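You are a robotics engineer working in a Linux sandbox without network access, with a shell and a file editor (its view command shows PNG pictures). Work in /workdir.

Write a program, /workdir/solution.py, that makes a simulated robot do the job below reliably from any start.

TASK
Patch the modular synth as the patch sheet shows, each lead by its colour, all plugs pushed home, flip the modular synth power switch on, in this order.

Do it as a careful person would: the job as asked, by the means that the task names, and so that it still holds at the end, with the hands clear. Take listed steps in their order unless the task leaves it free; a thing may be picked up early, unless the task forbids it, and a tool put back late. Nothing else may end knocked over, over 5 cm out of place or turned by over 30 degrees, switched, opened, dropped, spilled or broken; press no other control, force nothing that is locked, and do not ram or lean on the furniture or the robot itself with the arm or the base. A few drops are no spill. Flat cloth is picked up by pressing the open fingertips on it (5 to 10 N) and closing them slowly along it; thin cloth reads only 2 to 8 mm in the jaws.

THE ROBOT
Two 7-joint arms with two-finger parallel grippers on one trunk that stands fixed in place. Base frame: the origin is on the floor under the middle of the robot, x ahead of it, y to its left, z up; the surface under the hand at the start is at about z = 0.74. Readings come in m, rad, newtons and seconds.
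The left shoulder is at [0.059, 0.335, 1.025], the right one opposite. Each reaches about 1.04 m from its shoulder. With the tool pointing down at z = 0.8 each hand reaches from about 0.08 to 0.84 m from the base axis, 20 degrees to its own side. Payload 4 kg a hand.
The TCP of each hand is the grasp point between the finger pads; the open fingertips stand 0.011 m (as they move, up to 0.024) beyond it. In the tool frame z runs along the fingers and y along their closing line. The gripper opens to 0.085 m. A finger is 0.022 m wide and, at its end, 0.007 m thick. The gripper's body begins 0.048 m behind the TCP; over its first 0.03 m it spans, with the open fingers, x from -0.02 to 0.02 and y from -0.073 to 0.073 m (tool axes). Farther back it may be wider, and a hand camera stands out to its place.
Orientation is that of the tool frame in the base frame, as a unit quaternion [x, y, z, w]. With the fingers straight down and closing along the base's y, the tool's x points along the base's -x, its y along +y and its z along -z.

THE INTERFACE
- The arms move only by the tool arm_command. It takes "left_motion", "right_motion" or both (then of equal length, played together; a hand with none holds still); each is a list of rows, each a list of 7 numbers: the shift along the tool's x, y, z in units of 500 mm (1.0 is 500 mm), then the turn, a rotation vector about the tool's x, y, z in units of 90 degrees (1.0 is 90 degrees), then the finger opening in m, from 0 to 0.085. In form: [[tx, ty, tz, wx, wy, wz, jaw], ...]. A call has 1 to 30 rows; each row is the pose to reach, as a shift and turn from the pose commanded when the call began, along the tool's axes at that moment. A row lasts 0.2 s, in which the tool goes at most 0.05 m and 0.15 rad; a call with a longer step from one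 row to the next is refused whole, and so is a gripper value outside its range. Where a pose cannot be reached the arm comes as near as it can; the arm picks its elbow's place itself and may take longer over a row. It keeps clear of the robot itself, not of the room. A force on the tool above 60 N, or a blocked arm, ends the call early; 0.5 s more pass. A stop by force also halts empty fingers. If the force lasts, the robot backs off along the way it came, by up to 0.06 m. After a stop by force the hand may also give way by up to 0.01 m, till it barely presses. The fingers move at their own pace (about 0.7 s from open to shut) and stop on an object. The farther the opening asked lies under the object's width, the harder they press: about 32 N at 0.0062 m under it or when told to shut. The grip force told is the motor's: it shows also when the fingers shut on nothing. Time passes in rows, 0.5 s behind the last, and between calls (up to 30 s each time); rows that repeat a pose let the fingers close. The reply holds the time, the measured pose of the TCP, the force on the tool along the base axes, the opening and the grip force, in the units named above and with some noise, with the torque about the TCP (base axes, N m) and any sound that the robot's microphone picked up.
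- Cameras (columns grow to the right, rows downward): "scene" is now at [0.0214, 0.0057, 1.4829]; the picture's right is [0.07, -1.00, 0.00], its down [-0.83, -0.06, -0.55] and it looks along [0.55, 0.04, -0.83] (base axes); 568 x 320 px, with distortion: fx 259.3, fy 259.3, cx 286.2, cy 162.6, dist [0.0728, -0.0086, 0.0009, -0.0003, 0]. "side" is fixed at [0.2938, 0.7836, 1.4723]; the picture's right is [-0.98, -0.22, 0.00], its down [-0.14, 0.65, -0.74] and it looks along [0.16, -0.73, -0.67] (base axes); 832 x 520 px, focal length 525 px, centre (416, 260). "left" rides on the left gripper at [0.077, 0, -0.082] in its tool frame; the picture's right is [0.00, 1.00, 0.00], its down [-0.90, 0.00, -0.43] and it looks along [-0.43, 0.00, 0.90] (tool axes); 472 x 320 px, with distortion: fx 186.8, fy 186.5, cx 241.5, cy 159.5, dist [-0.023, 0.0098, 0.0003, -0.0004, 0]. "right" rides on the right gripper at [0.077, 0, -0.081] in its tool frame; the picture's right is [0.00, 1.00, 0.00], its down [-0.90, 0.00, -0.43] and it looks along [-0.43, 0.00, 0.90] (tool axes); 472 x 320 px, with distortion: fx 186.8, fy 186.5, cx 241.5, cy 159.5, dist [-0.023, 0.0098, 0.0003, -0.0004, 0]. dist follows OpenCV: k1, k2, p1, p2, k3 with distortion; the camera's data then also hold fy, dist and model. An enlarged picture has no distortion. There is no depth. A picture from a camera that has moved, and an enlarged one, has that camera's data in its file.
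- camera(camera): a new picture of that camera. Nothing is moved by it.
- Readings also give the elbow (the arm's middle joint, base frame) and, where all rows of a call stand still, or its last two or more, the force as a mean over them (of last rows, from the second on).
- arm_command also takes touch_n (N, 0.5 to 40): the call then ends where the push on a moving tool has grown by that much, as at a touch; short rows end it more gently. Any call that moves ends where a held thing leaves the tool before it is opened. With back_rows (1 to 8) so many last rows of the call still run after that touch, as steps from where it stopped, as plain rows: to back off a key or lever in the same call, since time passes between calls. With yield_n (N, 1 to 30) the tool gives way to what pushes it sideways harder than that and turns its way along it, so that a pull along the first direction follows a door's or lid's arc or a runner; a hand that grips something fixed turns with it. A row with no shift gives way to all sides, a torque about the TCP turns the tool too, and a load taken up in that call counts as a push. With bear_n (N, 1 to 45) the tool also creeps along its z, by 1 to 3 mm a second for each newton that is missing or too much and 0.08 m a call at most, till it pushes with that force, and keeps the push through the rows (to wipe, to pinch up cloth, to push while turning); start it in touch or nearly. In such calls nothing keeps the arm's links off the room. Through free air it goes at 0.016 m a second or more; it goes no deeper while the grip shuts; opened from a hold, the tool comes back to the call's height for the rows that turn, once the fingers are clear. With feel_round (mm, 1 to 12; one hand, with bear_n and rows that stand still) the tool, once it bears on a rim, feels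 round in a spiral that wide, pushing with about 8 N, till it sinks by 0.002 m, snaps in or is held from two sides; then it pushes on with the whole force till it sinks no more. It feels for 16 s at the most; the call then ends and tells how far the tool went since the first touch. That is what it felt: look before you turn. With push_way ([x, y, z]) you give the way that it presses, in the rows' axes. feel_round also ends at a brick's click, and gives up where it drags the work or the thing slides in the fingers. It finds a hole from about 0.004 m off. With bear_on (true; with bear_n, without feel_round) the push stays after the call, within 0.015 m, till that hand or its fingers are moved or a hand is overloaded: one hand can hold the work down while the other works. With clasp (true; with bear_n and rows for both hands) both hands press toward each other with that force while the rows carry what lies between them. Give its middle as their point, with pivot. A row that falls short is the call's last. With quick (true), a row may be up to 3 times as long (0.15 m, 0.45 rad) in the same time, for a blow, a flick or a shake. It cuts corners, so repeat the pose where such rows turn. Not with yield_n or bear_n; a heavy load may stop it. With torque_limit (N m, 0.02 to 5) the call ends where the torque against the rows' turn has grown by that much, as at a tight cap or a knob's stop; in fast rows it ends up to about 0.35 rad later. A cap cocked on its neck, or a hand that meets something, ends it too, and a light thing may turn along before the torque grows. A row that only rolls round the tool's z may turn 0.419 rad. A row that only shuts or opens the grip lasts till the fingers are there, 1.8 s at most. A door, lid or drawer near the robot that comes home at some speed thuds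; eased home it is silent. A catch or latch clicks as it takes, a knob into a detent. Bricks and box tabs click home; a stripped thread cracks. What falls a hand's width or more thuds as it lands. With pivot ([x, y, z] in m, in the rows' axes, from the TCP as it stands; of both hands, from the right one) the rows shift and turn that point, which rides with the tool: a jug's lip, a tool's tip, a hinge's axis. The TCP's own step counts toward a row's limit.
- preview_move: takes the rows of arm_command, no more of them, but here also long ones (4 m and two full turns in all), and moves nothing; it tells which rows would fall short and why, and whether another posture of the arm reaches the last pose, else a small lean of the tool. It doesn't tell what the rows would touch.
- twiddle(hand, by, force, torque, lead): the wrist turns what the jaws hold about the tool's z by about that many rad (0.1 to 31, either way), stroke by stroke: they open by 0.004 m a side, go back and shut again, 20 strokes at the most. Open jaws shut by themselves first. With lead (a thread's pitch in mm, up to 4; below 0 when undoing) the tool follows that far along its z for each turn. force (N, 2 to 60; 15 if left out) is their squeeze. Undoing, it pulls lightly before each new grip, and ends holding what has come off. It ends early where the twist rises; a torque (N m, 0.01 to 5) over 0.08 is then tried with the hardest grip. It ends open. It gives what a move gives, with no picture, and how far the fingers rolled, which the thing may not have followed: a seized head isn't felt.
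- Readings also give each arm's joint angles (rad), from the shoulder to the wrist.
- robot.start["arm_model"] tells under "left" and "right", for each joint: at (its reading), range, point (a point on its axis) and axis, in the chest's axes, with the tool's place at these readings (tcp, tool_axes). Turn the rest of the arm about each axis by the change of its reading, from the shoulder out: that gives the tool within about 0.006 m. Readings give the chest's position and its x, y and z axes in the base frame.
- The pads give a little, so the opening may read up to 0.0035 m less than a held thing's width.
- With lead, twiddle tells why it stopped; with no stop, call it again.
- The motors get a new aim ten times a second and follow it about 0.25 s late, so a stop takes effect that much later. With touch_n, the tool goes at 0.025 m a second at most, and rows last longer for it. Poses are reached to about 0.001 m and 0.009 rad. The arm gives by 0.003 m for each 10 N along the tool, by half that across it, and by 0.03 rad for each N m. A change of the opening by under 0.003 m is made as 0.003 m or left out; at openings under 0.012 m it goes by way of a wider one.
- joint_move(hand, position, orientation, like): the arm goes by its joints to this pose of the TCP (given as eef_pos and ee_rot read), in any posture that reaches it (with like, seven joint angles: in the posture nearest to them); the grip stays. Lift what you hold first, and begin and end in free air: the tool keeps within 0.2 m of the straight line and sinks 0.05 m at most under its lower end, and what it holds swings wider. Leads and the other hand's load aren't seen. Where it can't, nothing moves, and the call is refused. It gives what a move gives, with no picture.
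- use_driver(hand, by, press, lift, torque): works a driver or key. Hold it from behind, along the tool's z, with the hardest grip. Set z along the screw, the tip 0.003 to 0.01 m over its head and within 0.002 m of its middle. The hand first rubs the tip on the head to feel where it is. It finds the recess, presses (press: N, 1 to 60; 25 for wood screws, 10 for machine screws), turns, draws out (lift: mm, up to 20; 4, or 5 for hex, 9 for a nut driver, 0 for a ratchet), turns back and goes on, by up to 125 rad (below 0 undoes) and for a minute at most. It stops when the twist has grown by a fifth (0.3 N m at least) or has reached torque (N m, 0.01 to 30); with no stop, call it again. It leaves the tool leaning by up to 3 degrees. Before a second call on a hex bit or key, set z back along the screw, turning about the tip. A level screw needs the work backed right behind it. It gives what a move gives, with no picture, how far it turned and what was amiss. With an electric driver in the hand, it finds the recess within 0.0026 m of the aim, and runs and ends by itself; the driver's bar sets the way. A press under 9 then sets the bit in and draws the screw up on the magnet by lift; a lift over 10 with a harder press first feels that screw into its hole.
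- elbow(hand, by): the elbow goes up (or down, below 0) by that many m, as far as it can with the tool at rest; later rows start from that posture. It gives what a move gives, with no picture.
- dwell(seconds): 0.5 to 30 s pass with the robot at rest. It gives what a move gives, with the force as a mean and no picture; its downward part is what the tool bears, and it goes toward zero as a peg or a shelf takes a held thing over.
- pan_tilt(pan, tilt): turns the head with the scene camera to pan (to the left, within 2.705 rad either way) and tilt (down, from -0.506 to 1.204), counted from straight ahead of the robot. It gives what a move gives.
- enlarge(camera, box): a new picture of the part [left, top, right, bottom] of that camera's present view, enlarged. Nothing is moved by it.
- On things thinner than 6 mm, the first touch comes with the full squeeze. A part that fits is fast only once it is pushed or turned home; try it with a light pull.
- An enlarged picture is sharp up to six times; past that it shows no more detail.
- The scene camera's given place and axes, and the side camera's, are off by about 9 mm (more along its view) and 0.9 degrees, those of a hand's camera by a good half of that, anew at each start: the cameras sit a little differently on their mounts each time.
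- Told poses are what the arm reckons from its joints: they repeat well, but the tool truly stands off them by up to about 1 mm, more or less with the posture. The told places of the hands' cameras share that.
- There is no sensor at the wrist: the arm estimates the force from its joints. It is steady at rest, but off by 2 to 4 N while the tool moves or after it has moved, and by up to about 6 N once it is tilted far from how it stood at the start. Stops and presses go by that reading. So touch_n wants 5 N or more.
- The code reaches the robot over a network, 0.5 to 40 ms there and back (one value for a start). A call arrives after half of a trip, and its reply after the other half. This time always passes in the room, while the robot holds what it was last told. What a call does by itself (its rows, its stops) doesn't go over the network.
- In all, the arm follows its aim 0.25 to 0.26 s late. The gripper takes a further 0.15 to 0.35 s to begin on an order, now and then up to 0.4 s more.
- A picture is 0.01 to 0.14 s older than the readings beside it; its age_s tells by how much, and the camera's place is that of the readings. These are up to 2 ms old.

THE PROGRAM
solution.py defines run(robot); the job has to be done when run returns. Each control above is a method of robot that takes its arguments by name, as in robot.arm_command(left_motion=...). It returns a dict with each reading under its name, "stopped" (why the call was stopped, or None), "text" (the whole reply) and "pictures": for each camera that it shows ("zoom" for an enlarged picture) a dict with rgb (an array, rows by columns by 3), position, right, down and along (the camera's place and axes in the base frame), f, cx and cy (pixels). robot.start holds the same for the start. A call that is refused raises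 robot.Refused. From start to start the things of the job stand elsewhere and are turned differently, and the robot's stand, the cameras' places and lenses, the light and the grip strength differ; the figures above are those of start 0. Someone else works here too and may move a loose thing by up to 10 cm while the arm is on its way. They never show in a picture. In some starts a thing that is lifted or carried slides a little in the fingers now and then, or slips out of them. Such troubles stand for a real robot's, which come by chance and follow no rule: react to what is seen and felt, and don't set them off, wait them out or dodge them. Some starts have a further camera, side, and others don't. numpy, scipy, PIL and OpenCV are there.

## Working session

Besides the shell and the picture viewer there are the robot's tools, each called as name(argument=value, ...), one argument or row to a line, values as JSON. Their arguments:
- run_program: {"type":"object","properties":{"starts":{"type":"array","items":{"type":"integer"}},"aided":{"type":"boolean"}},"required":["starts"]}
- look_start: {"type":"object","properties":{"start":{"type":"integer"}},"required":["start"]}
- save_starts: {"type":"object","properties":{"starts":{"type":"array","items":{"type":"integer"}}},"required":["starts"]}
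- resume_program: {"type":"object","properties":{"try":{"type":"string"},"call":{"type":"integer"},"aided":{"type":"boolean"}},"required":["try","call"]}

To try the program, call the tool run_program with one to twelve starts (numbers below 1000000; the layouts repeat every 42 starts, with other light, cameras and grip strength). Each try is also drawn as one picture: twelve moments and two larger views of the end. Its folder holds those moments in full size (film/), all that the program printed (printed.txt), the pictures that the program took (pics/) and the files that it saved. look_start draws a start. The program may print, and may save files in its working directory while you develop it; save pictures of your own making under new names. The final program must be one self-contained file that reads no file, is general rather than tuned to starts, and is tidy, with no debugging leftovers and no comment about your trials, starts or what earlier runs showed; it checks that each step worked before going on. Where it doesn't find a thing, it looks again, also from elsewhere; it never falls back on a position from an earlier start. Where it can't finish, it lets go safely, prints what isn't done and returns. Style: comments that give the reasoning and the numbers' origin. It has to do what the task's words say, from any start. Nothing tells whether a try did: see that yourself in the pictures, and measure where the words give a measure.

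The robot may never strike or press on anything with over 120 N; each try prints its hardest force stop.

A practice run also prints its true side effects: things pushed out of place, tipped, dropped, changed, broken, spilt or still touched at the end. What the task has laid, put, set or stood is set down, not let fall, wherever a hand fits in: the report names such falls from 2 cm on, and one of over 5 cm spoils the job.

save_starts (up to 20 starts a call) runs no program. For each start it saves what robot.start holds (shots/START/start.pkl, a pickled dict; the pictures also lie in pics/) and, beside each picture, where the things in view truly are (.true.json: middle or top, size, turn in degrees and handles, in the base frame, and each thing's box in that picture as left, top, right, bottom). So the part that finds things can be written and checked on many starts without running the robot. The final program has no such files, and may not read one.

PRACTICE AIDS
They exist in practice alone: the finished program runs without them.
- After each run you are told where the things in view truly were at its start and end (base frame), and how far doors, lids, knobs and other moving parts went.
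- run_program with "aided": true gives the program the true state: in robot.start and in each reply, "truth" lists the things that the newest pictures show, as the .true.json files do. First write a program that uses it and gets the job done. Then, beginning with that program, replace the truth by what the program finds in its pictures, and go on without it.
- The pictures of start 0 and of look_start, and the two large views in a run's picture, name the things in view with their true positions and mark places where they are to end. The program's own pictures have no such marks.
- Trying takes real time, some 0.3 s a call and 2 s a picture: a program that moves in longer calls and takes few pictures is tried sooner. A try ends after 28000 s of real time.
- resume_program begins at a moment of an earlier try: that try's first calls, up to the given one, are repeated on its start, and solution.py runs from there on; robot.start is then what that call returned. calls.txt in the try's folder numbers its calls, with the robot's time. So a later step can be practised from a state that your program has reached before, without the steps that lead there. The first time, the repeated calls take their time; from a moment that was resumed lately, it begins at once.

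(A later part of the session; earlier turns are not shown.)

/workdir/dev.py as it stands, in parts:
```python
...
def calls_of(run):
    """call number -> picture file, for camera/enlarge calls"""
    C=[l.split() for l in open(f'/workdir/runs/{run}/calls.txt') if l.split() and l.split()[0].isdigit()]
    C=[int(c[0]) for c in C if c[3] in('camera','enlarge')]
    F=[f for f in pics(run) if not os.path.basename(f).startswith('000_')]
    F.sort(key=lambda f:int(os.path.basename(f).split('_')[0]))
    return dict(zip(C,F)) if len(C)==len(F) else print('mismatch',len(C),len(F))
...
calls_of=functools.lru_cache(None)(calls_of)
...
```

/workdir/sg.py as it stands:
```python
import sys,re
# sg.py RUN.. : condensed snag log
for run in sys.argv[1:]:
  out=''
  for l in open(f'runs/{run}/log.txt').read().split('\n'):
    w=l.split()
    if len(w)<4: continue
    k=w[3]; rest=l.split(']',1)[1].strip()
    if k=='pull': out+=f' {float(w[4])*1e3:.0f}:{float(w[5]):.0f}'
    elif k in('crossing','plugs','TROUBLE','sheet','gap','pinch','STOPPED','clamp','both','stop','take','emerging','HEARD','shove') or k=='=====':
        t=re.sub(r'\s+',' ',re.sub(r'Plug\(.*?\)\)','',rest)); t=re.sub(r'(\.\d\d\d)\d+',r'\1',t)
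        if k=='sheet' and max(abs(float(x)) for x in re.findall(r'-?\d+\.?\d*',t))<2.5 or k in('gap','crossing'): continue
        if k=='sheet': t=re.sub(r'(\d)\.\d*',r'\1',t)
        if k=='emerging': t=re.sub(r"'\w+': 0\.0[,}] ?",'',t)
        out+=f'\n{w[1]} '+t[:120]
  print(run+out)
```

run_program(
  starts=[3,23,45,65,80,50,61,87],
)

```text
start 3: the program ran to its end; ended at 760 s after 570 calls; force stops 0; side effects: none; picture: runs/060_start3/film.png
truly, at the start (base frame, m): yellow patch lead middle [0.353, 0.203, 0.743]; yellow plug middle [0.353, 0.377, 0.746], turned -5.0 degrees; yellow plug middle [0.352, 0.029, 0.746], turned -5.0 degrees; blue patch lead middle [0.384, -0.346, 0.743]; blue plug middle [0.357, -0.174, 0.746], turned 5.0 degrees; blue plug middle [0.411, -0.518, 0.746], turned 5.0 degrees; green patch lead middle [0.398, 0.181, 0.743]; green plug middle [0.414, 0.354, 0.746], turned -10.0 degrees; green plug middle [0.381, 0.008, 0.746], turned -9.0 degrees; red patch lead middle [0.375, -0.2, 0.743]; red plug middle [0.331, -0.032, 0.746], turned 10.0 degrees; red plug middle [0.419, -0.369, 0.746], turned 11.0 degrees; purple patch lead middle [0.678, 0.194, 0.743]; purple plug middle [0.736, 0.358, 0.746], turned -23.0 degrees; purple plug middle [0.621, 0.03, 0.746], turned -24.0 degrees; orange patch lead middle [0.609, -0.261, 0.743]
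truly, at the end (base frame, m): yellow patch lead middle [0.353, 0.203, 0.743]; yellow plug middle [0.353, 0.377, 0.746], turned -5.0 degrees; yellow plug middle [0.352, 0.029, 0.746], turned -5.0 degrees; blue patch lead middle [0.384, -0.346, 0.743]; blue plug middle [0.357, -0.174, 0.746], turned 5.0 degrees; blue plug middle [0.411, -0.518, 0.746], turned 5.0 degrees; green patch lead middle [0.398, 0.181, 0.743]; green plug middle [0.414, 0.354, 0.746], turned -10.0 degrees; green plug middle [0.381, 0.008, 0.746], turned -9.0 degrees; red patch lead middle [0.375, -0.2, 0.743]; red plug middle [0.331, -0.032, 0.746], turned 10.0 degrees; red plug middle [0.419, -0.369, 0.746], turned 11.0 degrees; purple patch lead middle [0.652, 0.311, 0.745]; purple plug middle [0.665, 0.464, 0.697], turned -47.0 degrees; purple plug middle [0.638, 0.139, 0.746], turned 174.0 degrees; orange patch lead middle [0.609, -0.261, 0.743]
Not done: the power is not seen to be on; leads still to be patched: none. Last trouble: the plug slipped from the left hand.

start 23: the program ran to its end; ended at 627 s after 462 calls; force stops 0; side effects: none; picture: runs/060_start23/film.png
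truly, at the start (base frame, m): yellow patch lead middle [0.345, 0.187, 0.743]; yellow plug middle [0.354, 0.361, 0.746], turned -7.0 degrees; yellow plug middle [0.337, 0.014, 0.746], turned -7.0 degrees; blue patch lead middle [0.372, -0.314, 0.744]; blue plug middle [0.315, -0.151, 0.746], turned -78.0 degrees; blue plug middle [0.429, -0.478, 0.746], turned 14.0 degrees; green patch lead middle [0.389, 0.202, 0.743]; green plug middle [0.4, 0.376, 0.746], turned -8.0 degrees; green plug middle [0.378, 0.028, 0.746], turned -7.0 degrees; red patch lead middle [0.362, -0.242, 0.743]; red plug middle [0.36, -0.07, 0.746], turned 1.0 degrees; red plug middle [0.365, -0.414, 0.746], turned 4.0 degrees; purple patch lead middle [0.645, 0.165, 0.743]; purple plug middle [0.641, 0.338, 0.746], turned -2.0 degrees; purple plug middle [0.65, -0.01, 0.746], turned -3.0 degrees; orange patch lead middle [0.623, -0.303, 0.743]
truly, at the end (base frame, m): yellow patch lead middle [0.345, 0.187, 0.743]; yellow plug middle [0.354, 0.361, 0.746], turned -7.0 degrees; yellow plug middle [0.337, 0.014, 0.746], turned -7.0 degrees; blue patch lead middle [0.372, -0.314, 0.744]; blue plug middle [0.315, -0.151, 0.746], turned -78.0 degrees; blue plug middle [0.429, -0.478, 0.746], turned 14.0 degrees; green patch lead middle [0.389, 0.202, 0.743]; green plug middle [0.4, 0.376, 0.746], turned -8.0 degrees; green plug middle [0.378, 0.028, 0.746], turned -7.0 degrees; red patch lead middle [0.362, -0.242, 0.743]; red plug middle [0.36, -0.07, 0.746], turned 1.0 degrees; red plug middle [0.365, -0.414, 0.746], turned 4.0 degrees; purple patch lead middle [0.641, 0.164, 0.743]; purple plug middle [0.641, 0.338, 0.746], turned -1.0 degrees; purple plug middle [0.65, -0.01, 0.746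], turned 2.0 degrees; orange patch lead middle [0.618, -0.318, 0.743]
Not done: the power is not seen to be on; leads still to be patched: pink. Last trouble: a plug of the lead under the stand is not to be seen.

start 45: the program ran to its end; ended at 637 s after 487 calls; force stops 0; side effects: none; picture: runs/060_start45/film.png
truly, at the start (base frame, m): yellow patch lead middle [0.353, 0.203, 0.743]; yellow plug middle [0.353, 0.377, 0.746], turned -5.0 degrees; yellow plug middle [0.352, 0.029, 0.746], turned -5.0 degrees; blue patch lead middle [0.384, -0.346, 0.743]; blue plug middle [0.357, -0.174, 0.746], turned 5.0 degrees; blue plug middle [0.411, -0.518, 0.746], turned 5.0 degrees; green patch lead middle [0.398, 0.181, 0.743]; green plug middle [0.414, 0.354, 0.746], turned -10.0 degrees; green plug middle [0.381, 0.008, 0.746], turned -9.0 degrees; red patch lead middle [0.375, -0.2, 0.743]; red plug middle [0.331, -0.032, 0.746], turned 10.0 degrees; red plug middle [0.419, -0.369, 0.746], turned 11.0 degrees; purple patch lead middle [0.678, 0.194, 0.743]; purple plug middle [0.736, 0.358, 0.746], turned -23.0 degrees; purple plug middle [0.621, 0.03, 0.746], turned -24.0 degrees; orange patch lead middle [0.609, -0.261, 0.743]
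truly, at the end (base frame, m): yellow patch lead middle [0.353, 0.203, 0.743]; yellow plug middle [0.353, 0.377, 0.746], turned -5.0 degrees; yellow plug middle [0.352, 0.029, 0.746], turned -5.0 degrees; blue patch lead middle [0.384, -0.346, 0.743]; blue plug middle [0.357, -0.174, 0.746], turned 5.0 degrees; blue plug middle [0.411, -0.518, 0.746], turned 5.0 degrees; green patch lead middle [0.398, 0.181, 0.743]; green plug middle [0.414, 0.354, 0.746], turned -10.0 degrees; green plug middle [0.381, 0.008, 0.746], turned -9.0 degrees; red patch lead middle [0.375, -0.2, 0.743]; red plug middle [0.331, -0.032, 0.746], turned 10.0 degrees; red plug middle [0.419, -0.369, 0.746], turned 11.0 degrees; purple patch lead middle [0.743, 0.337, 0.74]; purple plug middle [0.747, 0.461, 0.659], turned 4.0 degrees; purple plug middle [0.725, 0.168, 0.746], turned 175.0 degrees; orange patch lead middle [0.609, -0.261, 0.743]
Not done: the power is not seen to be on; leads still to be patched: none. Last trouble: None.

start 65: the program ran to its end; ended at 551 s after 429 calls; force stops 0; side effects: none; picture: runs/060_start65/film.png
truly, at the start (base frame, m): yellow patch lead middle [0.345, 0.187, 0.743]; yellow plug middle [0.354, 0.361, 0.746], turned -7.0 degrees; yellow plug middle [0.337, 0.014, 0.746], turned -7.0 degrees; blue patch lead middle [0.372, -0.314, 0.744]; blue plug middle [0.315, -0.151, 0.746], turned -78.0 degrees; blue plug middle [0.429, -0.478, 0.746], turned 14.0 degrees; green patch lead middle [0.389, 0.202, 0.743]; green plug middle [0.4, 0.376, 0.746], turned -8.0 degrees; green plug middle [0.378, 0.028, 0.746], turned -7.0 degrees; red patch lead middle [0.362, -0.242, 0.743]; red plug middle [0.36, -0.07,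 0.746], turned 1.0 degrees; red plug middle [0.365, -0.414, 0.746], turned 4.0 degrees; purple patch lead middle [0.645, 0.165, 0.743]; purple plug middle [0.641, 0.338, 0.746], turned -2.0 degrees; purple plug middle [0.65, -0.01, 0.746], turned -3.0 degrees; orange patch lead middle [0.623, -0.303, 0.743]
truly, at the end (base frame, m): yellow patch lead middle [0.345, 0.187, 0.743]; yellow plug middle [0.354, 0.361, 0.746], turned -7.0 degrees; yellow plug middle [0.337, 0.014, 0.746], turned -7.0 degrees; blue patch lead middle [0.372, -0.314, 0.744]; blue plug middle [0.315, -0.151, 0.746], turned -78.0 degrees; blue plug middle [0.429, -0.478, 0.746], turned 14.0 degrees; green patch lead middle [0.389, 0.202, 0.743]; green plug middle [0.4, 0.376, 0.746], turned -8.0 degrees; green plug middle [0.378, 0.028, 0.746], turned -7.0 degrees; red patch lead middle [0.362, -0.242, 0.743]; red plug middle [0.36, -0.07, 0.746], turned 1.0 degrees; red plug middle [0.365, -0.414, 0.746], turned 4.0 degrees; purple patch lead middle [0.645, 0.165, 0.743]; purple plug middle [0.641, 0.338, 0.746], turned -2.0 degrees; purple plug middle [0.65, -0.01, 0.746], turned -3.0 degrees; orange patch lead middle [0.623, -0.303, 0.743]
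Not done: the power is not seen to be on; leads still to be patched: pink. Last trouble: the fingers missed the plug.

start 80: the program ran to its end; ended at 781 s after 579 calls; force stops 0; side effects: none; picture: runs/060_start80/film.png
truly, at the start (base frame, m): yellow patch lead middle [0.331, 0.302, 0.743]; yellow plug middle [0.368, 0.472, 0.746], turned -17.0 degrees; yellow plug middle [0.295, 0.132, 0.746], turned -17.0 degrees; blue patch lead middle [0.29, -0.216, 0.743]; blue plug middle [0.3, -0.042, 0.746], turned -8.0 degrees; blue plug middle [0.278, -0.389, 0.746], turned -8.0 degrees; green patch lead middle [0.292, 0.231, 0.743]; green plug middle [0.306, 0.404, 0.746], turned -9.0 degrees; green plug middle [0.278, 0.057, 0.746], turned -8.0 degrees; red patch lead middle [0.323, -0.102, 0.743]; red plug middle [0.329, 0.072, 0.746], turned -6.0 degrees; red plug middle [0.317, -0.275, 0.746], turned -5.0 degrees; purple patch lead middle [0.693, 0.206, 0.744]; purple plug middle [0.722, 0.376, 0.746], turned -14.0 degrees; purple plug middle [0.663, 0.035, 0.746], turned 170.0 degrees; orange patch lead middle [0.592, -0.126, 0.743]
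truly, at the end (base frame, m): yellow patch lead middle [0.331, 0.302, 0.743]; yellow plug middle [0.368, 0.472, 0.746], turned -17.0 degrees; yellow plug middle [0.295, 0.132, 0.746], turned -17.0 degrees; blue patch lead middle [0.29, -0.216, 0.743]; blue plug middle [0.3, -0.042, 0.746], turned -8.0 degrees; blue plug middle [0.278, -0.389, 0.746], turned -8.0 degrees; green patch lead middle [0.292, 0.231, 0.743]; green plug middle [0.306, 0.404, 0.746], turned -9.0 degrees; green plug middle [0.278, 0.057, 0.746], turned -8.0 degrees; red patch lead middle [0.323, -0.102, 0.743]; red plug middle [0.329, 0.072, 0.746], turned -6.0 degrees; red plug middle [0.317, -0.275, 0.746], turned -5.0 degrees; purple patch lead middle [0.656, 0.218, 0.745]; purple plug middle [0.692, 0.259, 0.746], turned 9.0 degrees; purple plug middle [0.61, 0.355, 0.746], turned 10.0 degrees; orange patch lead middle [0.592, -0.126, 0.743]
Not done: the power is not seen to be on; leads still to be patched: purple. Last trouble: the plug slipped from the left hand.

start 50: the program ran to its end; ended at 380 s after 277 calls; force stops 0; side effects: none; picture: runs/060_start50/film.png
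truly, at the start (base frame, m): yellow patch lead middle [0.335, 0.235, 0.743]; yellow plug middle [0.344, 0.409, 0.746], turned -8.0 degrees; yellow plug middle [0.326, 0.062, 0.746], turned -8.0 degrees; blue patch lead middle [0.331, -0.187, 0.743]; blue plug middle [0.329, -0.013, 0.746], turned -4.0 degrees; blue plug middle [0.333, -0.361, 0.746], turned -3.0 degrees; green patch lead middle [0.378, 0.212, 0.743]; green plug middle [0.391, 0.386, 0.746], turned -9.0 degrees; green plug middle [0.363, 0.039, 0.746], turned -8.0 degrees; red patch lead middle [0.389, -0.222, 0.743]; red plug middle [0.381, -0.048, 0.746], turned -1.0 degrees; red plug middle [0.398, -0.396, 0.746], turned -1.0 degrees; purple patch lead middle [0.631, 0.24, 0.743]; purple plug middle [0.626, 0.414, 0.746], turned -1.0 degrees; purple plug middle [0.639, 0.066, 0.746], turned -2.0 degrees; orange patch lead middle [0.686, -0.225, 0.743]
truly, at the end (base frame, m): yellow patch lead middle [0.335, 0.235, 0.743]; yellow plug middle [0.344, 0.409, 0.746], turned -8.0 degrees; yellow plug middle [0.326, 0.062, 0.746], turned -8.0 degrees; blue patch lead middle [0.331, -0.187, 0.743]; blue plug middle [0.329, -0.013, 0.746], turned -4.0 degrees; blue plug middle [0.333, -0.361, 0.746], turned -3.0 degrees; green patch lead middle [0.378, 0.212, 0.743]; green plug middle [0.391, 0.386, 0.746], turned -9.0 degrees; green plug middle [0.363, 0.039, 0.746], turned -8.0 degrees; red patch lead middle [0.389, -0.222, 0.743]; red plug middle [0.381, -0.048, 0.746], turned -1.0 degrees; red plug middle [0.398, -0.396, 0.746], turned -1.0 degrees; purple patch lead middle [0.631, 0.24, 0.743]; purple plug middle [0.626, 0.414, 0.746], turned 2.0 degrees; purple plug middle [0.639, 0.066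, 0.746], turned 2.0 degrees; orange patch lead middle [0.686, -0.225, 0.743]
Not done: the power is not seen to be on; leads still to be patched: none. Last trouble: None.

start 61: the program ran to its end; ended at 521 s after 379 calls; force stops 0; side effects: none; picture: runs/060_start61/film.png
truly, at the start (base frame, m): yellow patch lead middle [0.243, 0.12, 0.743]; yellow plug middle [0.25, 0.294, 0.746], turned -7.0 degrees; yellow plug middle [0.236, -0.053, 0.746], turned -7.0 degrees; blue patch lead middle [0.239, -0.316, 0.743]; blue plug middle [0.251, -0.142, 0.746], turned -8.0 degrees; blue plug middle [0.227, -0.489, 0.746], turned -8.0 degrees; green patch lead middle [0.276, 0.145, 0.743]; green plug middle [0.286, 0.319, 0.746], turned -8.0 degrees; green plug middle [0.264, -0.028, 0.746], turned -7.0 degrees; red patch lead middle [0.282, -0.307, 0.743]; red plug middle [0.282, -0.133, 0.746], turned -4.0 degrees; red plug middle [0.282, -0.481, 0.746], turned -3.0 degrees; purple patch lead middle [0.492, 0.126, 0.743]; purple plug middle [0.464, 0.297, 0.746], turned 6.0 degrees; purple plug middle [0.522, -0.046, 0.746], turned 5.0 degrees; orange patch lead middle [0.602, -0.277, 0.743]
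truly, at the end (base frame, m): yellow patch lead middle [0.243, 0.12, 0.743]; yellow plug middle [0.25, 0.294, 0.746], turned -7.0 degrees; yellow plug middle [0.236, -0.053, 0.746], turned -7.0 degrees; blue patch lead middle [0.239, -0.316, 0.743]; blue plug middle [0.251, -0.142, 0.746], turned -8.0 degrees; blue plug middle [0.227, -0.489, 0.746], turned -8.0 degrees; green patch lead middle [0.276, 0.145, 0.743]; green plug middle [0.286, 0.319, 0.746], turned -8.0 degrees; green plug middle [0.264, -0.028, 0.746], turned -7.0 degrees; red patch lead middle [0.282, -0.307, 0.743]; red plug middle [0.282, -0.133, 0.746], turned -4.0 degrees; red plug middle [0.282, -0.481, 0.746], turned -3.0 degrees; purple patch lead middle [0.492, 0.126, 0.743]; purple plug middle [0.464, 0.297, 0.746], turned 6.0 degrees; purple plug middle [0.522, -0.046, 0.746], turned 5.0 degrees; orange patch lead middle [0.595, -0.278, 0.743]
Not done: the power is not seen to be on; leads still to be patched: none. Last trouble: joint_move was refused (it found no way there; nothing moved).

start 87: the program ran to its end; ended at 1155 s after 953 calls; force stops 0; side effects: ms pink a on the floor; ms pink b on the floor; picture: runs/060_start87/film.png
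truly, at the start (base frame, m): yellow patch lead middle [0.353, 0.203, 0.743]; yellow plug middle [0.353, 0.377, 0.746], turned -5.0 degrees; yellow plug middle [0.352, 0.029, 0.746], turned -5.0 degrees; blue patch lead middle [0.384, -0.346, 0.743]; blue plug middle [0.357, -0.174, 0.746], turned 5.0 degrees; blue plug middle [0.411, -0.518, 0.746], turned 5.0 degrees; green patch lead middle [0.398, 0.181, 0.743]; green plug middle [0.414, 0.354, 0.746], turned -10.0 degrees; green plug middle [0.381, 0.008, 0.746], turned -9.0 degrees; red patch lead middle [0.375, -0.2, 0.743]; red plug middle [0.331, -0.032, 0.746], turned 10.0 degrees; red plug middle [0.419, -0.368, 0.746], turned 11.0 degrees; purple patch lead middle [0.678, 0.194, 0.743]; purple plug middle [0.736, 0.358, 0.746], turned -23.0 degrees; purple plug middle [0.621, 0.03, 0.746], turned -24.0 degrees; orange patch lead middle [0.609, -0.261, 0.743]
truly, at the end (base frame, m): yellow patch lead middle [0.353, 0.203, 0.743]; yellow plug middle [0.353, 0.377, 0.746], turned -5.0 degrees; yellow plug middle [0.352, 0.029, 0.746], turned -5.0 degrees; blue patch lead middle [0.384, -0.346, 0.743]; blue plug middle [0.357, -0.174, 0.746], turned 5.0 degrees; blue plug middle [0.411, -0.518, 0.746], turned 5.0 degrees; green patch lead middle [0.398, 0.181, 0.743]; green plug middle [0.414, 0.354, 0.746], turned -10.0 degrees; green plug middle [0.381, 0.008, 0.746], turned -9.0 degrees; red patch lead middle [0.375, -0.2, 0.743]; red plug middle [0.331, -0.032, 0.746], turned 10.0 degrees; red plug middle [0.419, -0.368, 0.746], turned 11.0 degrees; purple patch lead middle [0.727, 0.291, 0.745]; purple plug middle [0.696, 0.452, 0.727], turned -51.0 degrees; purple plug middle [0.686, 0.126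, 0.746], turned -28.0 degrees; orange patch lead middle [0.609, -0.261, 0.743]
Not done: the power is not seen to be on; leads still to be patched: pink. Last trouble: the lead is not to be seen.
```

```bash
cd /workdir; python sg.py 060_start3 060_start45 060_start87 2>&1 | grep -v "emerging" | cut -c1-250 | head -120
```

```text
060_start3
c47 take left 8.446 [ 0.278 -0.100 -0.955] 0 0.022 [ 0.292 -0.040 -0.955]
c65 sheet [-15 -6 0] 3
c68 sheet [-14 3 -0 ] 3
c71 sheet [-15 5 0] 3
c83 plugs ['pink'] [ 0.028 -0.017 0.002] [-0.265 0.016 0.002] 0.035 0.072 0.231
c84 take left 10.516 [ 0.294 -0.030 -0.955] 0 0.022 [-0. 0. -1.]
c113 plugs ['pink'] [ 0.028 -0.018 0.002] [0.130 0.015 0.002] 0.034 0.070 0.168
c113 take left 15.620 [ 0.000 -0.000 -1. ] 0 0.022 [ 0.161 -0.758 -0.631]
c131 sheet [-3 -2 -0] 0
c131 stop right 3.349 [-0. -0.819 -0.573] 8:3 11:8 14:11 16:15 21:18
c145 STOPPED stopped in row 5 (left hand): the held thing left the tool; the commanded pose is now the measured one
c153 TROUBLE the plug slipped from the left hand
c164 sheet [ 1 -10 0] 1
c166 plugs ['pink'] [ 0.030 -0.023 0.002] [0.137 0.013 0.002] 0.034 0.072 0.175
c166 take left 14.542 [ 0. -0.000 -1. ] 0 0.022 [ 0.187 -0.752 -0.631]
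c183 sheet [-1 -3 0] 0
c183 stop right 3.411 [ 0. -0.707 -0.707] 7:4 10:10 12:12 15:18 20:22 24:25
c197 STOPPED stopped in row 3 (left hand): the held thing left the tool; the commanded pose is now the measured one
c203 TROUBLE the plug slipped from the left hand
c214 sheet [-0 -9 -0] 0
c215 shove [ 0.025 -0.017 0. ]
c221 plugs ['pink'] [ 0.028 -0.035 0.002] [0.147 0.009 0.002] 0.033 0.074 0.183
c221 take left 14.695 [ 0. -0.000 -1. ] 0 0.022 [ 0.205 -0.747 -0.631]
c237 sheet [-3 -4 -0] 1
c237 stop right 2.516 [ 0. -0.707 -0.707] 11:2 17:7 20:9
c248 STOPPED stopped in row 5 (left hand): the held thing left the tool; the commanded pose is now the measured one
c255 TROUBLE the plug slipped from the left hand
c266 sheet [ 0 -5 0] 0
c267 shove [ 0.034 -0.026 -0. ]
c273 plugs ['pink'] [ 0.037 -0.017 0.002] [ 0.154 -0.001 0.002] 0.033 0.074 0.188
c273 take left 12.334 [ 0. -0.000 -1. ] 0 0.022 [ 0.029 -0.765 -0.642]
c290 stop right 1.715 [ 0. -0.573 -0.819] 8:4 10:7 13:11 16:18 18:20 50:12 62:12 71:14 97:5 100:12 112:10
c327 sheet [-4 12 0] -4
c328 shove [ 0.024 -0.012 0. ]
c334 plugs ['pink'] [0.123 0.004 0.002] [-0.026 0.126 0.002] 0.034 0.161 0.126
c335 take left 9.012 [ 0.000 0. -1. ] -0.55 0.034 [ 0.160 0.418 -0.894 ]
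c361 sheet [-4 -0 0] 0
c362 shove [ 0.025 -0.021 0. ]
c368 plugs ['pink'] [ 0.113 -0.006 0.002] [0.082 0.025 0.002] 0.03 0.150 0.115
c370 clamp 4.135 [ 0.078 -0.004 0.013] [ 0.235 -0.747 -0.621]
c383 both 0.003 [0.1 0.8 0.4]
c387 stop right 0.565 [-0. -0.707 -0.707] 6:5 7:9 8:15 11:20 18:24 22:25 28:28 34:30 44:29 50:33 139:-5
c416 sheet [ -6 -17 -0] -1
c432 shove [ 0.035 -0.105 0.000]
c432 stop left 0.996 [-0. -0.422 -0.906]
c451 sheet [64 26 0] -13
c452 ===== pink
c525 HEARD : snap
c548 HEARD : snap
060_start45
c48 take left 8.320 [ 0.280 -0.092 -0.955] 0 0.022 [ 0.293 -0.034 -0.955]
c66 sheet [-17 -1 0] 4
c69 sheet [-14 0 -0] 3
c72 sheet [-13 3 0] 2
c85 plugs ['pink'] [ 0.029 -0.013 0.002] [-0.263 0.017 0.002] 0.034 0.071 0.230
c86 take left 5.841 [-0. -0.000 -1. ] 0 0.022 [ 0.217 0.434 -0.874]
c113 sheet [ 6 -0 0] 0
c115 plugs ['pink'] [ 0.029 -0.016 0.002] [0.129 0.034 0.002] 0.031 0.067 0.171
c115 take left 15.814 [ 0.000 -0.000 -1. ] 0 0.022 [ 0.181 -0.753 -0.631]
c133 sheet [-5 -0 -0] 1
c133 stop right 4.199 [ 0. -0.819 -0.573] 8:3 10:8 12:12 14:16 15:20 43:13 57:13 76:10 90:11 103:10 106:15 115:14 127:13
c173 sheet [-1 22 -0 ] -4
c175 plugs ['pink'] [ 0.132 -0.006 0.002] [-0.006 0.118 0.002] 0.036 0.171 0.122
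c176 take left 1.436 [ 0.000 -0.000 -1. ] 0 0.022 [-0. 0. -1.]
c205 plugs ['pink'] [ 0.126 -0.005 0.002] [0.076 0.022 0.002] 0.032 0.161 0.112
c207 clamp 6.758 [0.063 0.001 0.013] [ 0.005 -0.644 -0.764]
c218 both 0.002 [ 3.6 -1.8 6.4]
c222 stop right 3.178 [ 0.212 -0.791 -0.573] 10:3 13:8 15:13 16:18 19:22 26:24 29:30 39:29 42:28
c251 sheet [-7 19 0 ] -5
c265 shove [-0.041 0.017 -0.000]
c265 stop left 0.177 [-0.211 -0.366 -0.906]
c285 sheet [-4 -6 -0 ] 0
c287 plugs ['pink'] [0.162 0.020 0.002] [0.113 0.022 0.002] 0.014 0.178 0.130
c289 clamp 7.475 [0.071 0.010 0.013] [ 0.105 -0.635 -0.764]
c300 both 0.003 [2.6 0.7 3.3]
c304 stop right 5.479 [ 0.453 -0.784 -0.422] 5:7 8:12 10:17 13:21 58:4 69:6 82:7
c331 sheet [13 75 0] -6
c344 sheet [ 12 -17 0] -1
c346 shove [-0.100 0.050 -0.000]
c346 stop left 0.270 [-0.353 -0.612 -0.707]
c366 sheet [-24 -76 0 ] 7
c368 ===== pink
c442 HEARD : snap
c464 HEARD : snap
060_start87
c48 take left 8.403 [ 0.280 -0.093 -0.955] 0 0.022 [ 0.293 -0.038 -0.955]
c66 sheet [-16 -3 0 ] 4
c69 sheet [-14 1 -0] 3
c72 sheet [-12 3 0] 2
c85 plugs ['pink'] [ 0.028 -0.030 0.002] [-0.262 0.019 0.002] 0.034 0.074 0.229
c86 take left 5.651 [-0. -0.000 -1. ] 0 0.022 [ 0.225 0.432 -0.872]
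c114 plugs ['pink'] [ 0.028 -0.03 0.002] [0.122 0.074 0.002] 0.032 0.071 0.176
c114 take left 15.714 [ 0. -0.000 -1. ] 0 0.022 [ 0.169 -0.756 -0.631]
c132 sheet [-2 -4 0] 1
c132 stop right 2.247 [-0. -0.819 -0.573] 9:2 12:8 16:10 27:11 37:12 55:11 58:16 79:12 81:15 105:8 111:14 113:18
c174 sheet [-2 13 -0] -4
c176 plugs ['pink'] [ 0.126 -0.012 0.002] [-0.038 0.130 0.002] 0.034 0.164 0.131
c177 take left 2.583 [-0. 0. -1.] 0 0.022 [-0. 0. -1.]
c205 plugs ['pink'] [ 0.115 -0.014 0.002] [0.087 0.016 0.002] 0.031 0.152 0.120
c207 clamp 6.748 [ 0.074 -0.004 0.013] [ 0.150 -0.626 -0.764]
c219 both 0.006 [-1.4 2.6 2.6]
c223 stop right 3.168 [ 0.212 -0.791 -0.573] 10:5 13:8 14:13 17:19 20:25 35:20 39:24 44:31 53:28 68:26 74:32
c242 STOPPED stopped in row 9 (left hand): the held thing left the tool; the commanded pose is now the measured one 129:-2
c246 HEARD : thud
c255 sheet [-11 -9 0] -4
c270 shove [ 0.005 -0.064 -0.000]
c270 stop left 0.220 [ 0. -0.422 -0.906]
c290 sheet [44 4 -0] -7
c291 ===== pink
c318 TROUBLE the lead is not to be seen
c348 TROUBLE the lead is not to be seen
c378 TROUBLE the lead is not to be seen
c407 TROUBLE the lead is not to be seen
c437 TROUBLE the lead is not to be seen
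c467 TROUBLE the lead is not to be seen
c497 TROUBLE the lead is not to be seen
c511 ===== pink
c536 TROUBLE the lead is not to be seen
c566 TROUBLE the lead is not to be seen
```

```bash
cd /workdir; python sg.py 060_start23 060_start65 060_start80 060_start61 2>&1 | grep -v "emerging" | cut -c1-250 | head -130
```

```text
060_start23
c48 plugs ['pink'] [ 0.115 -0.08 0.002] [-0.162 0.038 0.002] 0.087 0.218 0.085
c48 take right 17.404 [ 0.287 -0.068 -0.955] 0 0.022 [ 0.294 0.026 -0.955]
c67 sheet [ 2 2 -0] -0
c73 pinch 0.004 [-1.2 4.1 0.4] [ 0.043 -0.953 -0.299] 1:9 3:15 7:20 15:22 23:22
c79 STOPPED stopped in row 5 (left hand): the held thing left the tool; the commanded pose is now the measured one 72:2
c97 sheet [ 5 -45 0] 3
c98 shove [ 0.043 -0.008 -0. ]
c105 plugs ['pink'] [ 0.075 -0.095 0.002] [-0.172 0.069 0.002] 0.075 0.178 0.119
c105 take right 11.775 [-0. -0. -1.] 0 0.022 [ 0.292 0.041 -0.955]
c127 pinch 0.003 [-1.7 1.9 1.3] [ 0.039 -0.953 -0.299] 10:3 11:12 14:16 20:18 28:20 37:21 46:24
c152 sheet [ 5 -5 0] 2
c153 shove [ 0.050 -0.016 -0. ]
c160 plugs ['pink'] [ 0.037 -0.096 0.002] [-0.207 0.073 0.002] 0.059 0.136 0.166
c161 take left 9.853 [ 0.000 0.000 -1. ] -0.3 0.028 [ 0.160 0.460 -0.873 ]
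c190 shove [ 0.05 -0.016 -0. ]
c196 plugs ['pink'] [ 0.031 -0.100 0.002] [ 0.092 -0.000 0.002] 0.054 0.134 0.147
c199 take left 8.277 [-0. -0.000 -1. ] -0.55 0.034 [ 0.270 -0.371 -0.888]
c224 sheet [ 5 5 -0] -1
c225 shove [ 0.045 -0.003 -0. ]
c231 plugs ['pink'] [ 0.060 -0.039 0.002] [0.088 0.015 0.002] 0.055 0.126 0.145
c233 clamp 7.247 [ 0.046 -0.009 0.013] [ 0.125 -0.773 -0.621]
c246 both 0.005 [-1.5 2.2 0. ]
c250 stop right 2.920 [ 0. -0.707 -0.707] 11:2 16:5 17:11 24:13 25:19 31:21 33:25 35:30 38:32 41:33 43:33 45:32 48:33 50:33 52:33 54:33 56:33 59:34 61:33 64:34 66:33 68:33 70:33 72:32 75:33 77:33 80:32 131:10 140:12 155:11
c300 sheet [-9 7 -0] -6
c315 shove [0.036 0.014 0. ]
c321 plugs ['pink'] [0.151 0.049 0.002] [-0.022 0.081 0.002] 0.005 0.164 0.089
c322 take left 1.830 [-0.000 -0.000 -1. ] 0 0.022 [-0. 0. -1.]
c349 shove [0.036 0.014 0. ]
c362 TROUBLE a plug of the lead under the stand is not to be seen
c374 shove [0.036 0.014 0. ]
c387 TROUBLE a plug of the lead under the stand is not to be seen
c399 shove [0.036 0.014 0. ]
c412 TROUBLE a plug of the lead under the stand is not to be seen
c424 shove [0.036 0.014 0. ]
c429 ===== pink
c438 ===== pink
c447 ===== pink
060_start65
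c48 plugs ['pink'] [ 0.116 -0.079 0.002] [-0.162 0.037 0.002] 0.087 0.218 0.084
c48 take right 17.376 [ 0.286 -0.070 -0.955] 0 0.022 [ 0.294 0.025 -0.955]
c67 sheet [ 3 3 -0] -0
c73 pinch 0.005 [-1.5 -1.2 1.1] [ 0.097 -0.949 -0.299 ] 2:7 2:15 6:19 14:22 22:24 29:28 38:29 56:23 77:18
c83 STOPPED stopped in row 5 (left hand): the held thing left the tool; the commanded pose is now the measured one 119:1
c102 sheet [-33 -66 0] -3
c103 shove [ 0.062 -0.015 -0.000]
c110 plugs ['pink'] [ 0.059 -0.087 0.002] [-0.209 0.051 0.002] 0.085 0.169 0.134
c110 take right 17.525 [-0.000 -0.000 -1. ] -0.55 0.034 [ 0.077 -0.369 -0.926]
c121 TROUBLE the fingers missed the plug
c133 sheet [-1 -3 -0] 0
c134 shove [ 0.064 -0.019 -0.000]
c141 plugs ['pink'] [ 0.056 -0.091 0.002] [-0.203 0.055 0.002] 0.083 0.167 0.132
c141 take right 16.566 [ 0.000 0.000 -1. ] -0.3 0.028 [ 0.080 -0.368 -0.926]
c164 pinch 0.004 [-1.8 -1.9 0.5] [-0.012 -0.954 -0.298] 11:0 14:6 15:14 19:19 25:22 35:22
c189 sheet [ 16 -15 0] 6
c190 shove [ 0.078 -0.038 -0.000]
c204 TROUBLE a plug of the lead under the stand is not to be seen
c217 shove [ 0.078 -0.038 -0.000]
c224 plugs ['pink'] [ 0.029 -0.104 0.002] [-0.199 0.088 0.002] 0.077 0.149 0.151
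c225 take left 10.345 [ 0.000 0.000 -1. ] -0.3 0.028 [ 0.180 0.451 -0.873]
c238 TROUBLE the fingers missed the plug
c251 shove [ 0.078 -0.038 -0.000]
c258 plugs ['pink'] [ 0.029 -0.104 0.002] [-0.199 0.087 0.002] 0.077 0.150 0.151
c259 take left 11.356 [-0. -0. -1.] -0.3 0.028 [ 0.18 0.451 -0.873]
c270 TROUBLE the fingers missed the plug
c283 shove [ 0.078 -0.038 -0.000]
c290 plugs ['pink'] [ 0.028 -0.105 0.002] [-0.200 0.087 0.002] 0.077 0.149 0.151
c291 take left 12.060 [-0.000 -0.000 -1. ] -0.3 0.028 [ 0.180 0.451 -0.873]
c302 TROUBLE the fingers missed the plug
c315 shove [ 0.078 -0.038 -0.000]
c322 plugs ['pink'] [ 0.028 -0.104 0.002] [-0.200 0.088 0.002] 0.076 0.148 0.152
c323 take left 10.472 [-0.000 -0.000 -1. ] -0.3 0.028 [ 0.180 0.451 -0.873]
c350 shove [ 0.078 -0.039 -0.000]
c356 plugs ['pink'] [ 0.028 -0.105 0.002] [0.063 0.011 0.002] 0.072 0.147 0.137
c359 take left 10.425 [ 0. 0. -1.] -0.55 0.034 [ 0.390 -0.715 -0.579]
c388 sheet [ 2 2 -0] -0
c389 shove [ 0.077 -0.033 -0.000]
c394 ===== pink
c403 ===== pink
c412 ===== pink
060_start80
c46 shove [-0.025 0.036 0. ]
c46 stop left 0.184 [-0.286 -0.496 -0.819]
c67 sheet [ -3 -34 0] 4
c71 plugs ['purple'] [ 0.029 -0.042 0.002] [-0.246 0.064 0.002] 0.039 0.080 0.217
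c72 take left 3.186 [ 0. 0.000 -1. ] 0 0.022 [-0.086 0.413 -0.906]
c102 plugs ['purple'] [ 0.030 -0.041 0.002] [0.126 0.021 0.002] 0.04 0.081 0.171
c102 take left 20.669 [ 0.000 0.000 -1. ] -0.55 0.034 [ 0.246 -0.735 -0.631]
c122 stop right 3.315 [ 0.183 -0.683 -0.707] 8:2 10:6 12:12 14:18 20:22 25:25
c137 STOPPED stopped in row 3 (left hand): the held thing left the tool; the commanded pose is now the measured one
c143 TROUBLE the plug slipped from the left hand
c154 sheet [ 0 -10 0] -0
c155 shove [ 0.021 0.018 -0.000]
c161 plugs ['purple'] [ 0.039 -0.008 0.002] [0.139 0.028 0.002] 0.038 0.078 0.182
c161 take left 13.969 [ 0. -0.000 -1. ] 0 0.022 [ 0.043 -0.764 -0.642]
c177 stop right 4.231 [ 0.183 -0.683 -0.707] 4:6 6:10 8:16 10:21 15:25
c190 STOPPED stopped in row 4 (left hand): the held thing left the tool; the commanded pose is now the measured one
c196 TROUBLE the plug slipped from the left hand
c206 sheet [ 1 -6 -0] 0
c207 shove [ 0.028 0.018 -0.000]
c213 plugs ['purple'] [0.035 0.002 0.002] [0.141 0.033 0.002] 0.039 0.075 0.185
c213 take left 15.073 [ 0.000 -0.000 -1. ] 0 0.022 [ 0.043 -0.764 -0.642]
c230 stop right 5.470 [ 0.234 -0.875 -0.422] 7:3 9:11 12:16 14:22
c243 STOPPED stopped in row 5 (left hand): the held thing left the tool; the commanded pose is now the measured one
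c250 TROUBLE the plug slipped from the left hand
c260 sheet [ 0 -3 -0] -0
c261 shove [ 0.032 0.019 -0.000]
c267 plugs ['purple'] [0.035 0.004 0.002] [0.141 0.039 0.002] 0.04 0.076 0.187
c267 take left 16.662 [ 0.000 -0.000 -1. ] 0 0.022 [ 0.041 -0.764 -0.642]
c284 sheet [-0 -3 0] 0
c284 stop right 3.402 [ 0. -0.707 -0.707] 9:4 11:9 12:15 16:19 23:22 26:26
c299 STOPPED stopped in row 3 (left hand): the held thing left the tool; the commanded pose is now the measured one
c306 TROUBLE the plug slipped from the left hand
c319 sheet [ 2 -9 0] 0
c320 shove [ 0.046 0.013 -0.000]
c326 plugs ['purple'] [ 0.035 -0.004 0.002] [0.143 0.039 0.002] 0.04 0.075 0.189
c326 take left 13.878 [-0.000 0.000 -1. ] 0 0.022 [ 0.059 -0.763 -0.642]
c344 stop right 4.157 [ 0. -0.707 -0.707] 10:3 13:8 15:14 17:19 22:20 28:26
c358 STOPPED stopped in row 4 (left hand): the held thing left the tool; the commanded pose is now the measured one
c364 TROUBLE the plug slipped from the left hand
c376 sheet [ -0 -10 0] -0
c377 shove [ 0.056 0.011 -0.000]
c383 plugs ['purple'] [ 0.035 -0.015 0.002] [0.145 0.045 0.002] 0.041 0.078 0.192
c383 take left 13.645 [ 0. -0.000 -1. ] 0 0.022 [ 0.060 -0.763 -0.642]
c400 stop right 4.754 [ 0.148 -0.554 -0.819] 8:3 10:9 13:15 16:21 21:23 26:27
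c414 STOPPED stopped in row 3 (left hand): the held thing left the tool; the commanded pose is now the measured one
c421 TROUBLE the plug slipped from the left hand
c431 sheet [ 0 -10 0] -0
c432 shove [ 0.068 0.012 -0.000]
c438 plugs ['purple'] [ 0.036 -0.009 0.002] [0.142 0.051 0.002] 0.041 0.078 0.191
```

```bash
cd /workdir; python sg.py 060_start61 060_start50 | grep -v emerging | cut -c1-200
```

```text
060_start61
c47 plugs ['pink'] [ 0.167 -0.119 0.002] [-0.091 0.037 0.002] 0.041 0.240 0.063
c47 take right 10.487 [ 0.000 0.000 -1. ] 0 0.022 [ 0.291 0.046 -0.955]
c64 sheet [ 3 3 -0] -1
c70 pinch 0.003 [-0.2 0.9 1.6] [-0.165 -0.850 -0.500] 2:5 7:9 13:12 21:16 30:15 40:18 52:19 62:18 71:18 80:23
c99 sheet [ 8 -13 0] 4
c102 plugs ['pink'] [ 0.088 -0.113 0.002] [-0.13 0.091 0.002] 0.014 0.152 0.147
c103 take left 7.011 [-0. -0. -1.] 0 0.022 [ 0.145 0.463 -0.873]
c109 TROUBLE joint_move was refused (it found no way there; nothing moved)
c122 plugs ['pink'] [ 0.088 -0.113 0.002] [-0.130 0.091 0.002] 0.014 0.152 0.148
c123 take left 7.248 [ 0. 0. -1.] 0 0.022 [ 0.145 0.463 -0.873]
c151 plugs ['pink'] [ 0.087 -0.114 0.002] [0.126 0. 0.002] 0.011 0.153 0.139
c154 take left 5.663 [ 0. 0.000 -1. ] 0.3 0.028 [-0.021 0.422 -0.906]
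c183 plugs ['pink'] [ 0.127 -0.038 0.002] [0.125 0.001 0.002] 0.011 0.146 0.138
c185 clamp 0.916 [ 0.066 -0.012 0.013] [ 0.170 -0.764 -0.621]
c197 both 0.004 [ 0.6 -0.4 -1.9]
c201 stop right 0.195 [ 0. -0.819 -0.573] 4:5 18:1 19:10 21:15 23:22 26:26 30:31 33:32 35:32 37:32 117:-6
c232 sheet [ -1 -17 0] -1
c247 shove [ 0.027 -0.002 -0. ]
c252 ===== pink
c328 HEARD : snap
c349 HEARD : snap
060_start50
c48 plugs ['pink'] [ 0.151 -0.088 0.002] [-0.116 0.057 0.002] 0.016 0.189 0.115
c49 take left 4.949 [ 0.000 0.000 -1. ] 0 0.022 [ 0.140 0.461 -0.876]
c78 plugs ['pink'] [ 0.150 -0.084 0.002] [0.091 0.007 0.002] 0.009 0.180 0.102
c80 clamp 2.771 [ 0.066 -0.024 0.013] [ 0.167 -0.765 -0.621]
c93 both 0.002 [-1.7 1.1 1.8]
c97 stop right 0.356 [-0. -0.819 -0.573] 11:4 16:8 18:15 23:19 30:24 32:29 40:29 93:3 104:5
c126 sheet [-5 -1 0] -1
c142 ===== pink
c236 HEARD : snap
c255 HEARD : snap
```

```bash
cd /workdir; export OMP_NUM_THREADS=1; python - <<'EOF'
from dev import *
C=calls_of('060_start23'); print([c for c in C if 230<c<365])
C=calls_of('060_start65'); print([c for c in C if 60<c<305])
EOF
```

```text
[231, 232, 238, 247, 249, 250, 289, 290, 291, 299, 300, 301, 313, 314, 315, 318, 319, 320, 321, 322, 327, 329, 347, 348, 349, 352, 353, 354, 355, 356, 359, 362]
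[66, 67, 84, 85, 86, 101, 102, 103, 106, 107, 108, 109, 110, 115, 117, 126, 132, 133, 134, 137, 138, 139, 140, 141, 146, 148, 158, 159, 171, 172, 173, 188, 189, 190, 193, 194, 195, 196, 197, 200, 204, 210, 215, 216, 217, 220, 221, 222, 223, 224, 225, 231, 233, 244, 249, 250, 251, 254, 255, 256, 257, 258, 259, 263, 265, 276, 281, 282, 283, 286, 287, 288, 289, 290, 291, 295, 297]
```

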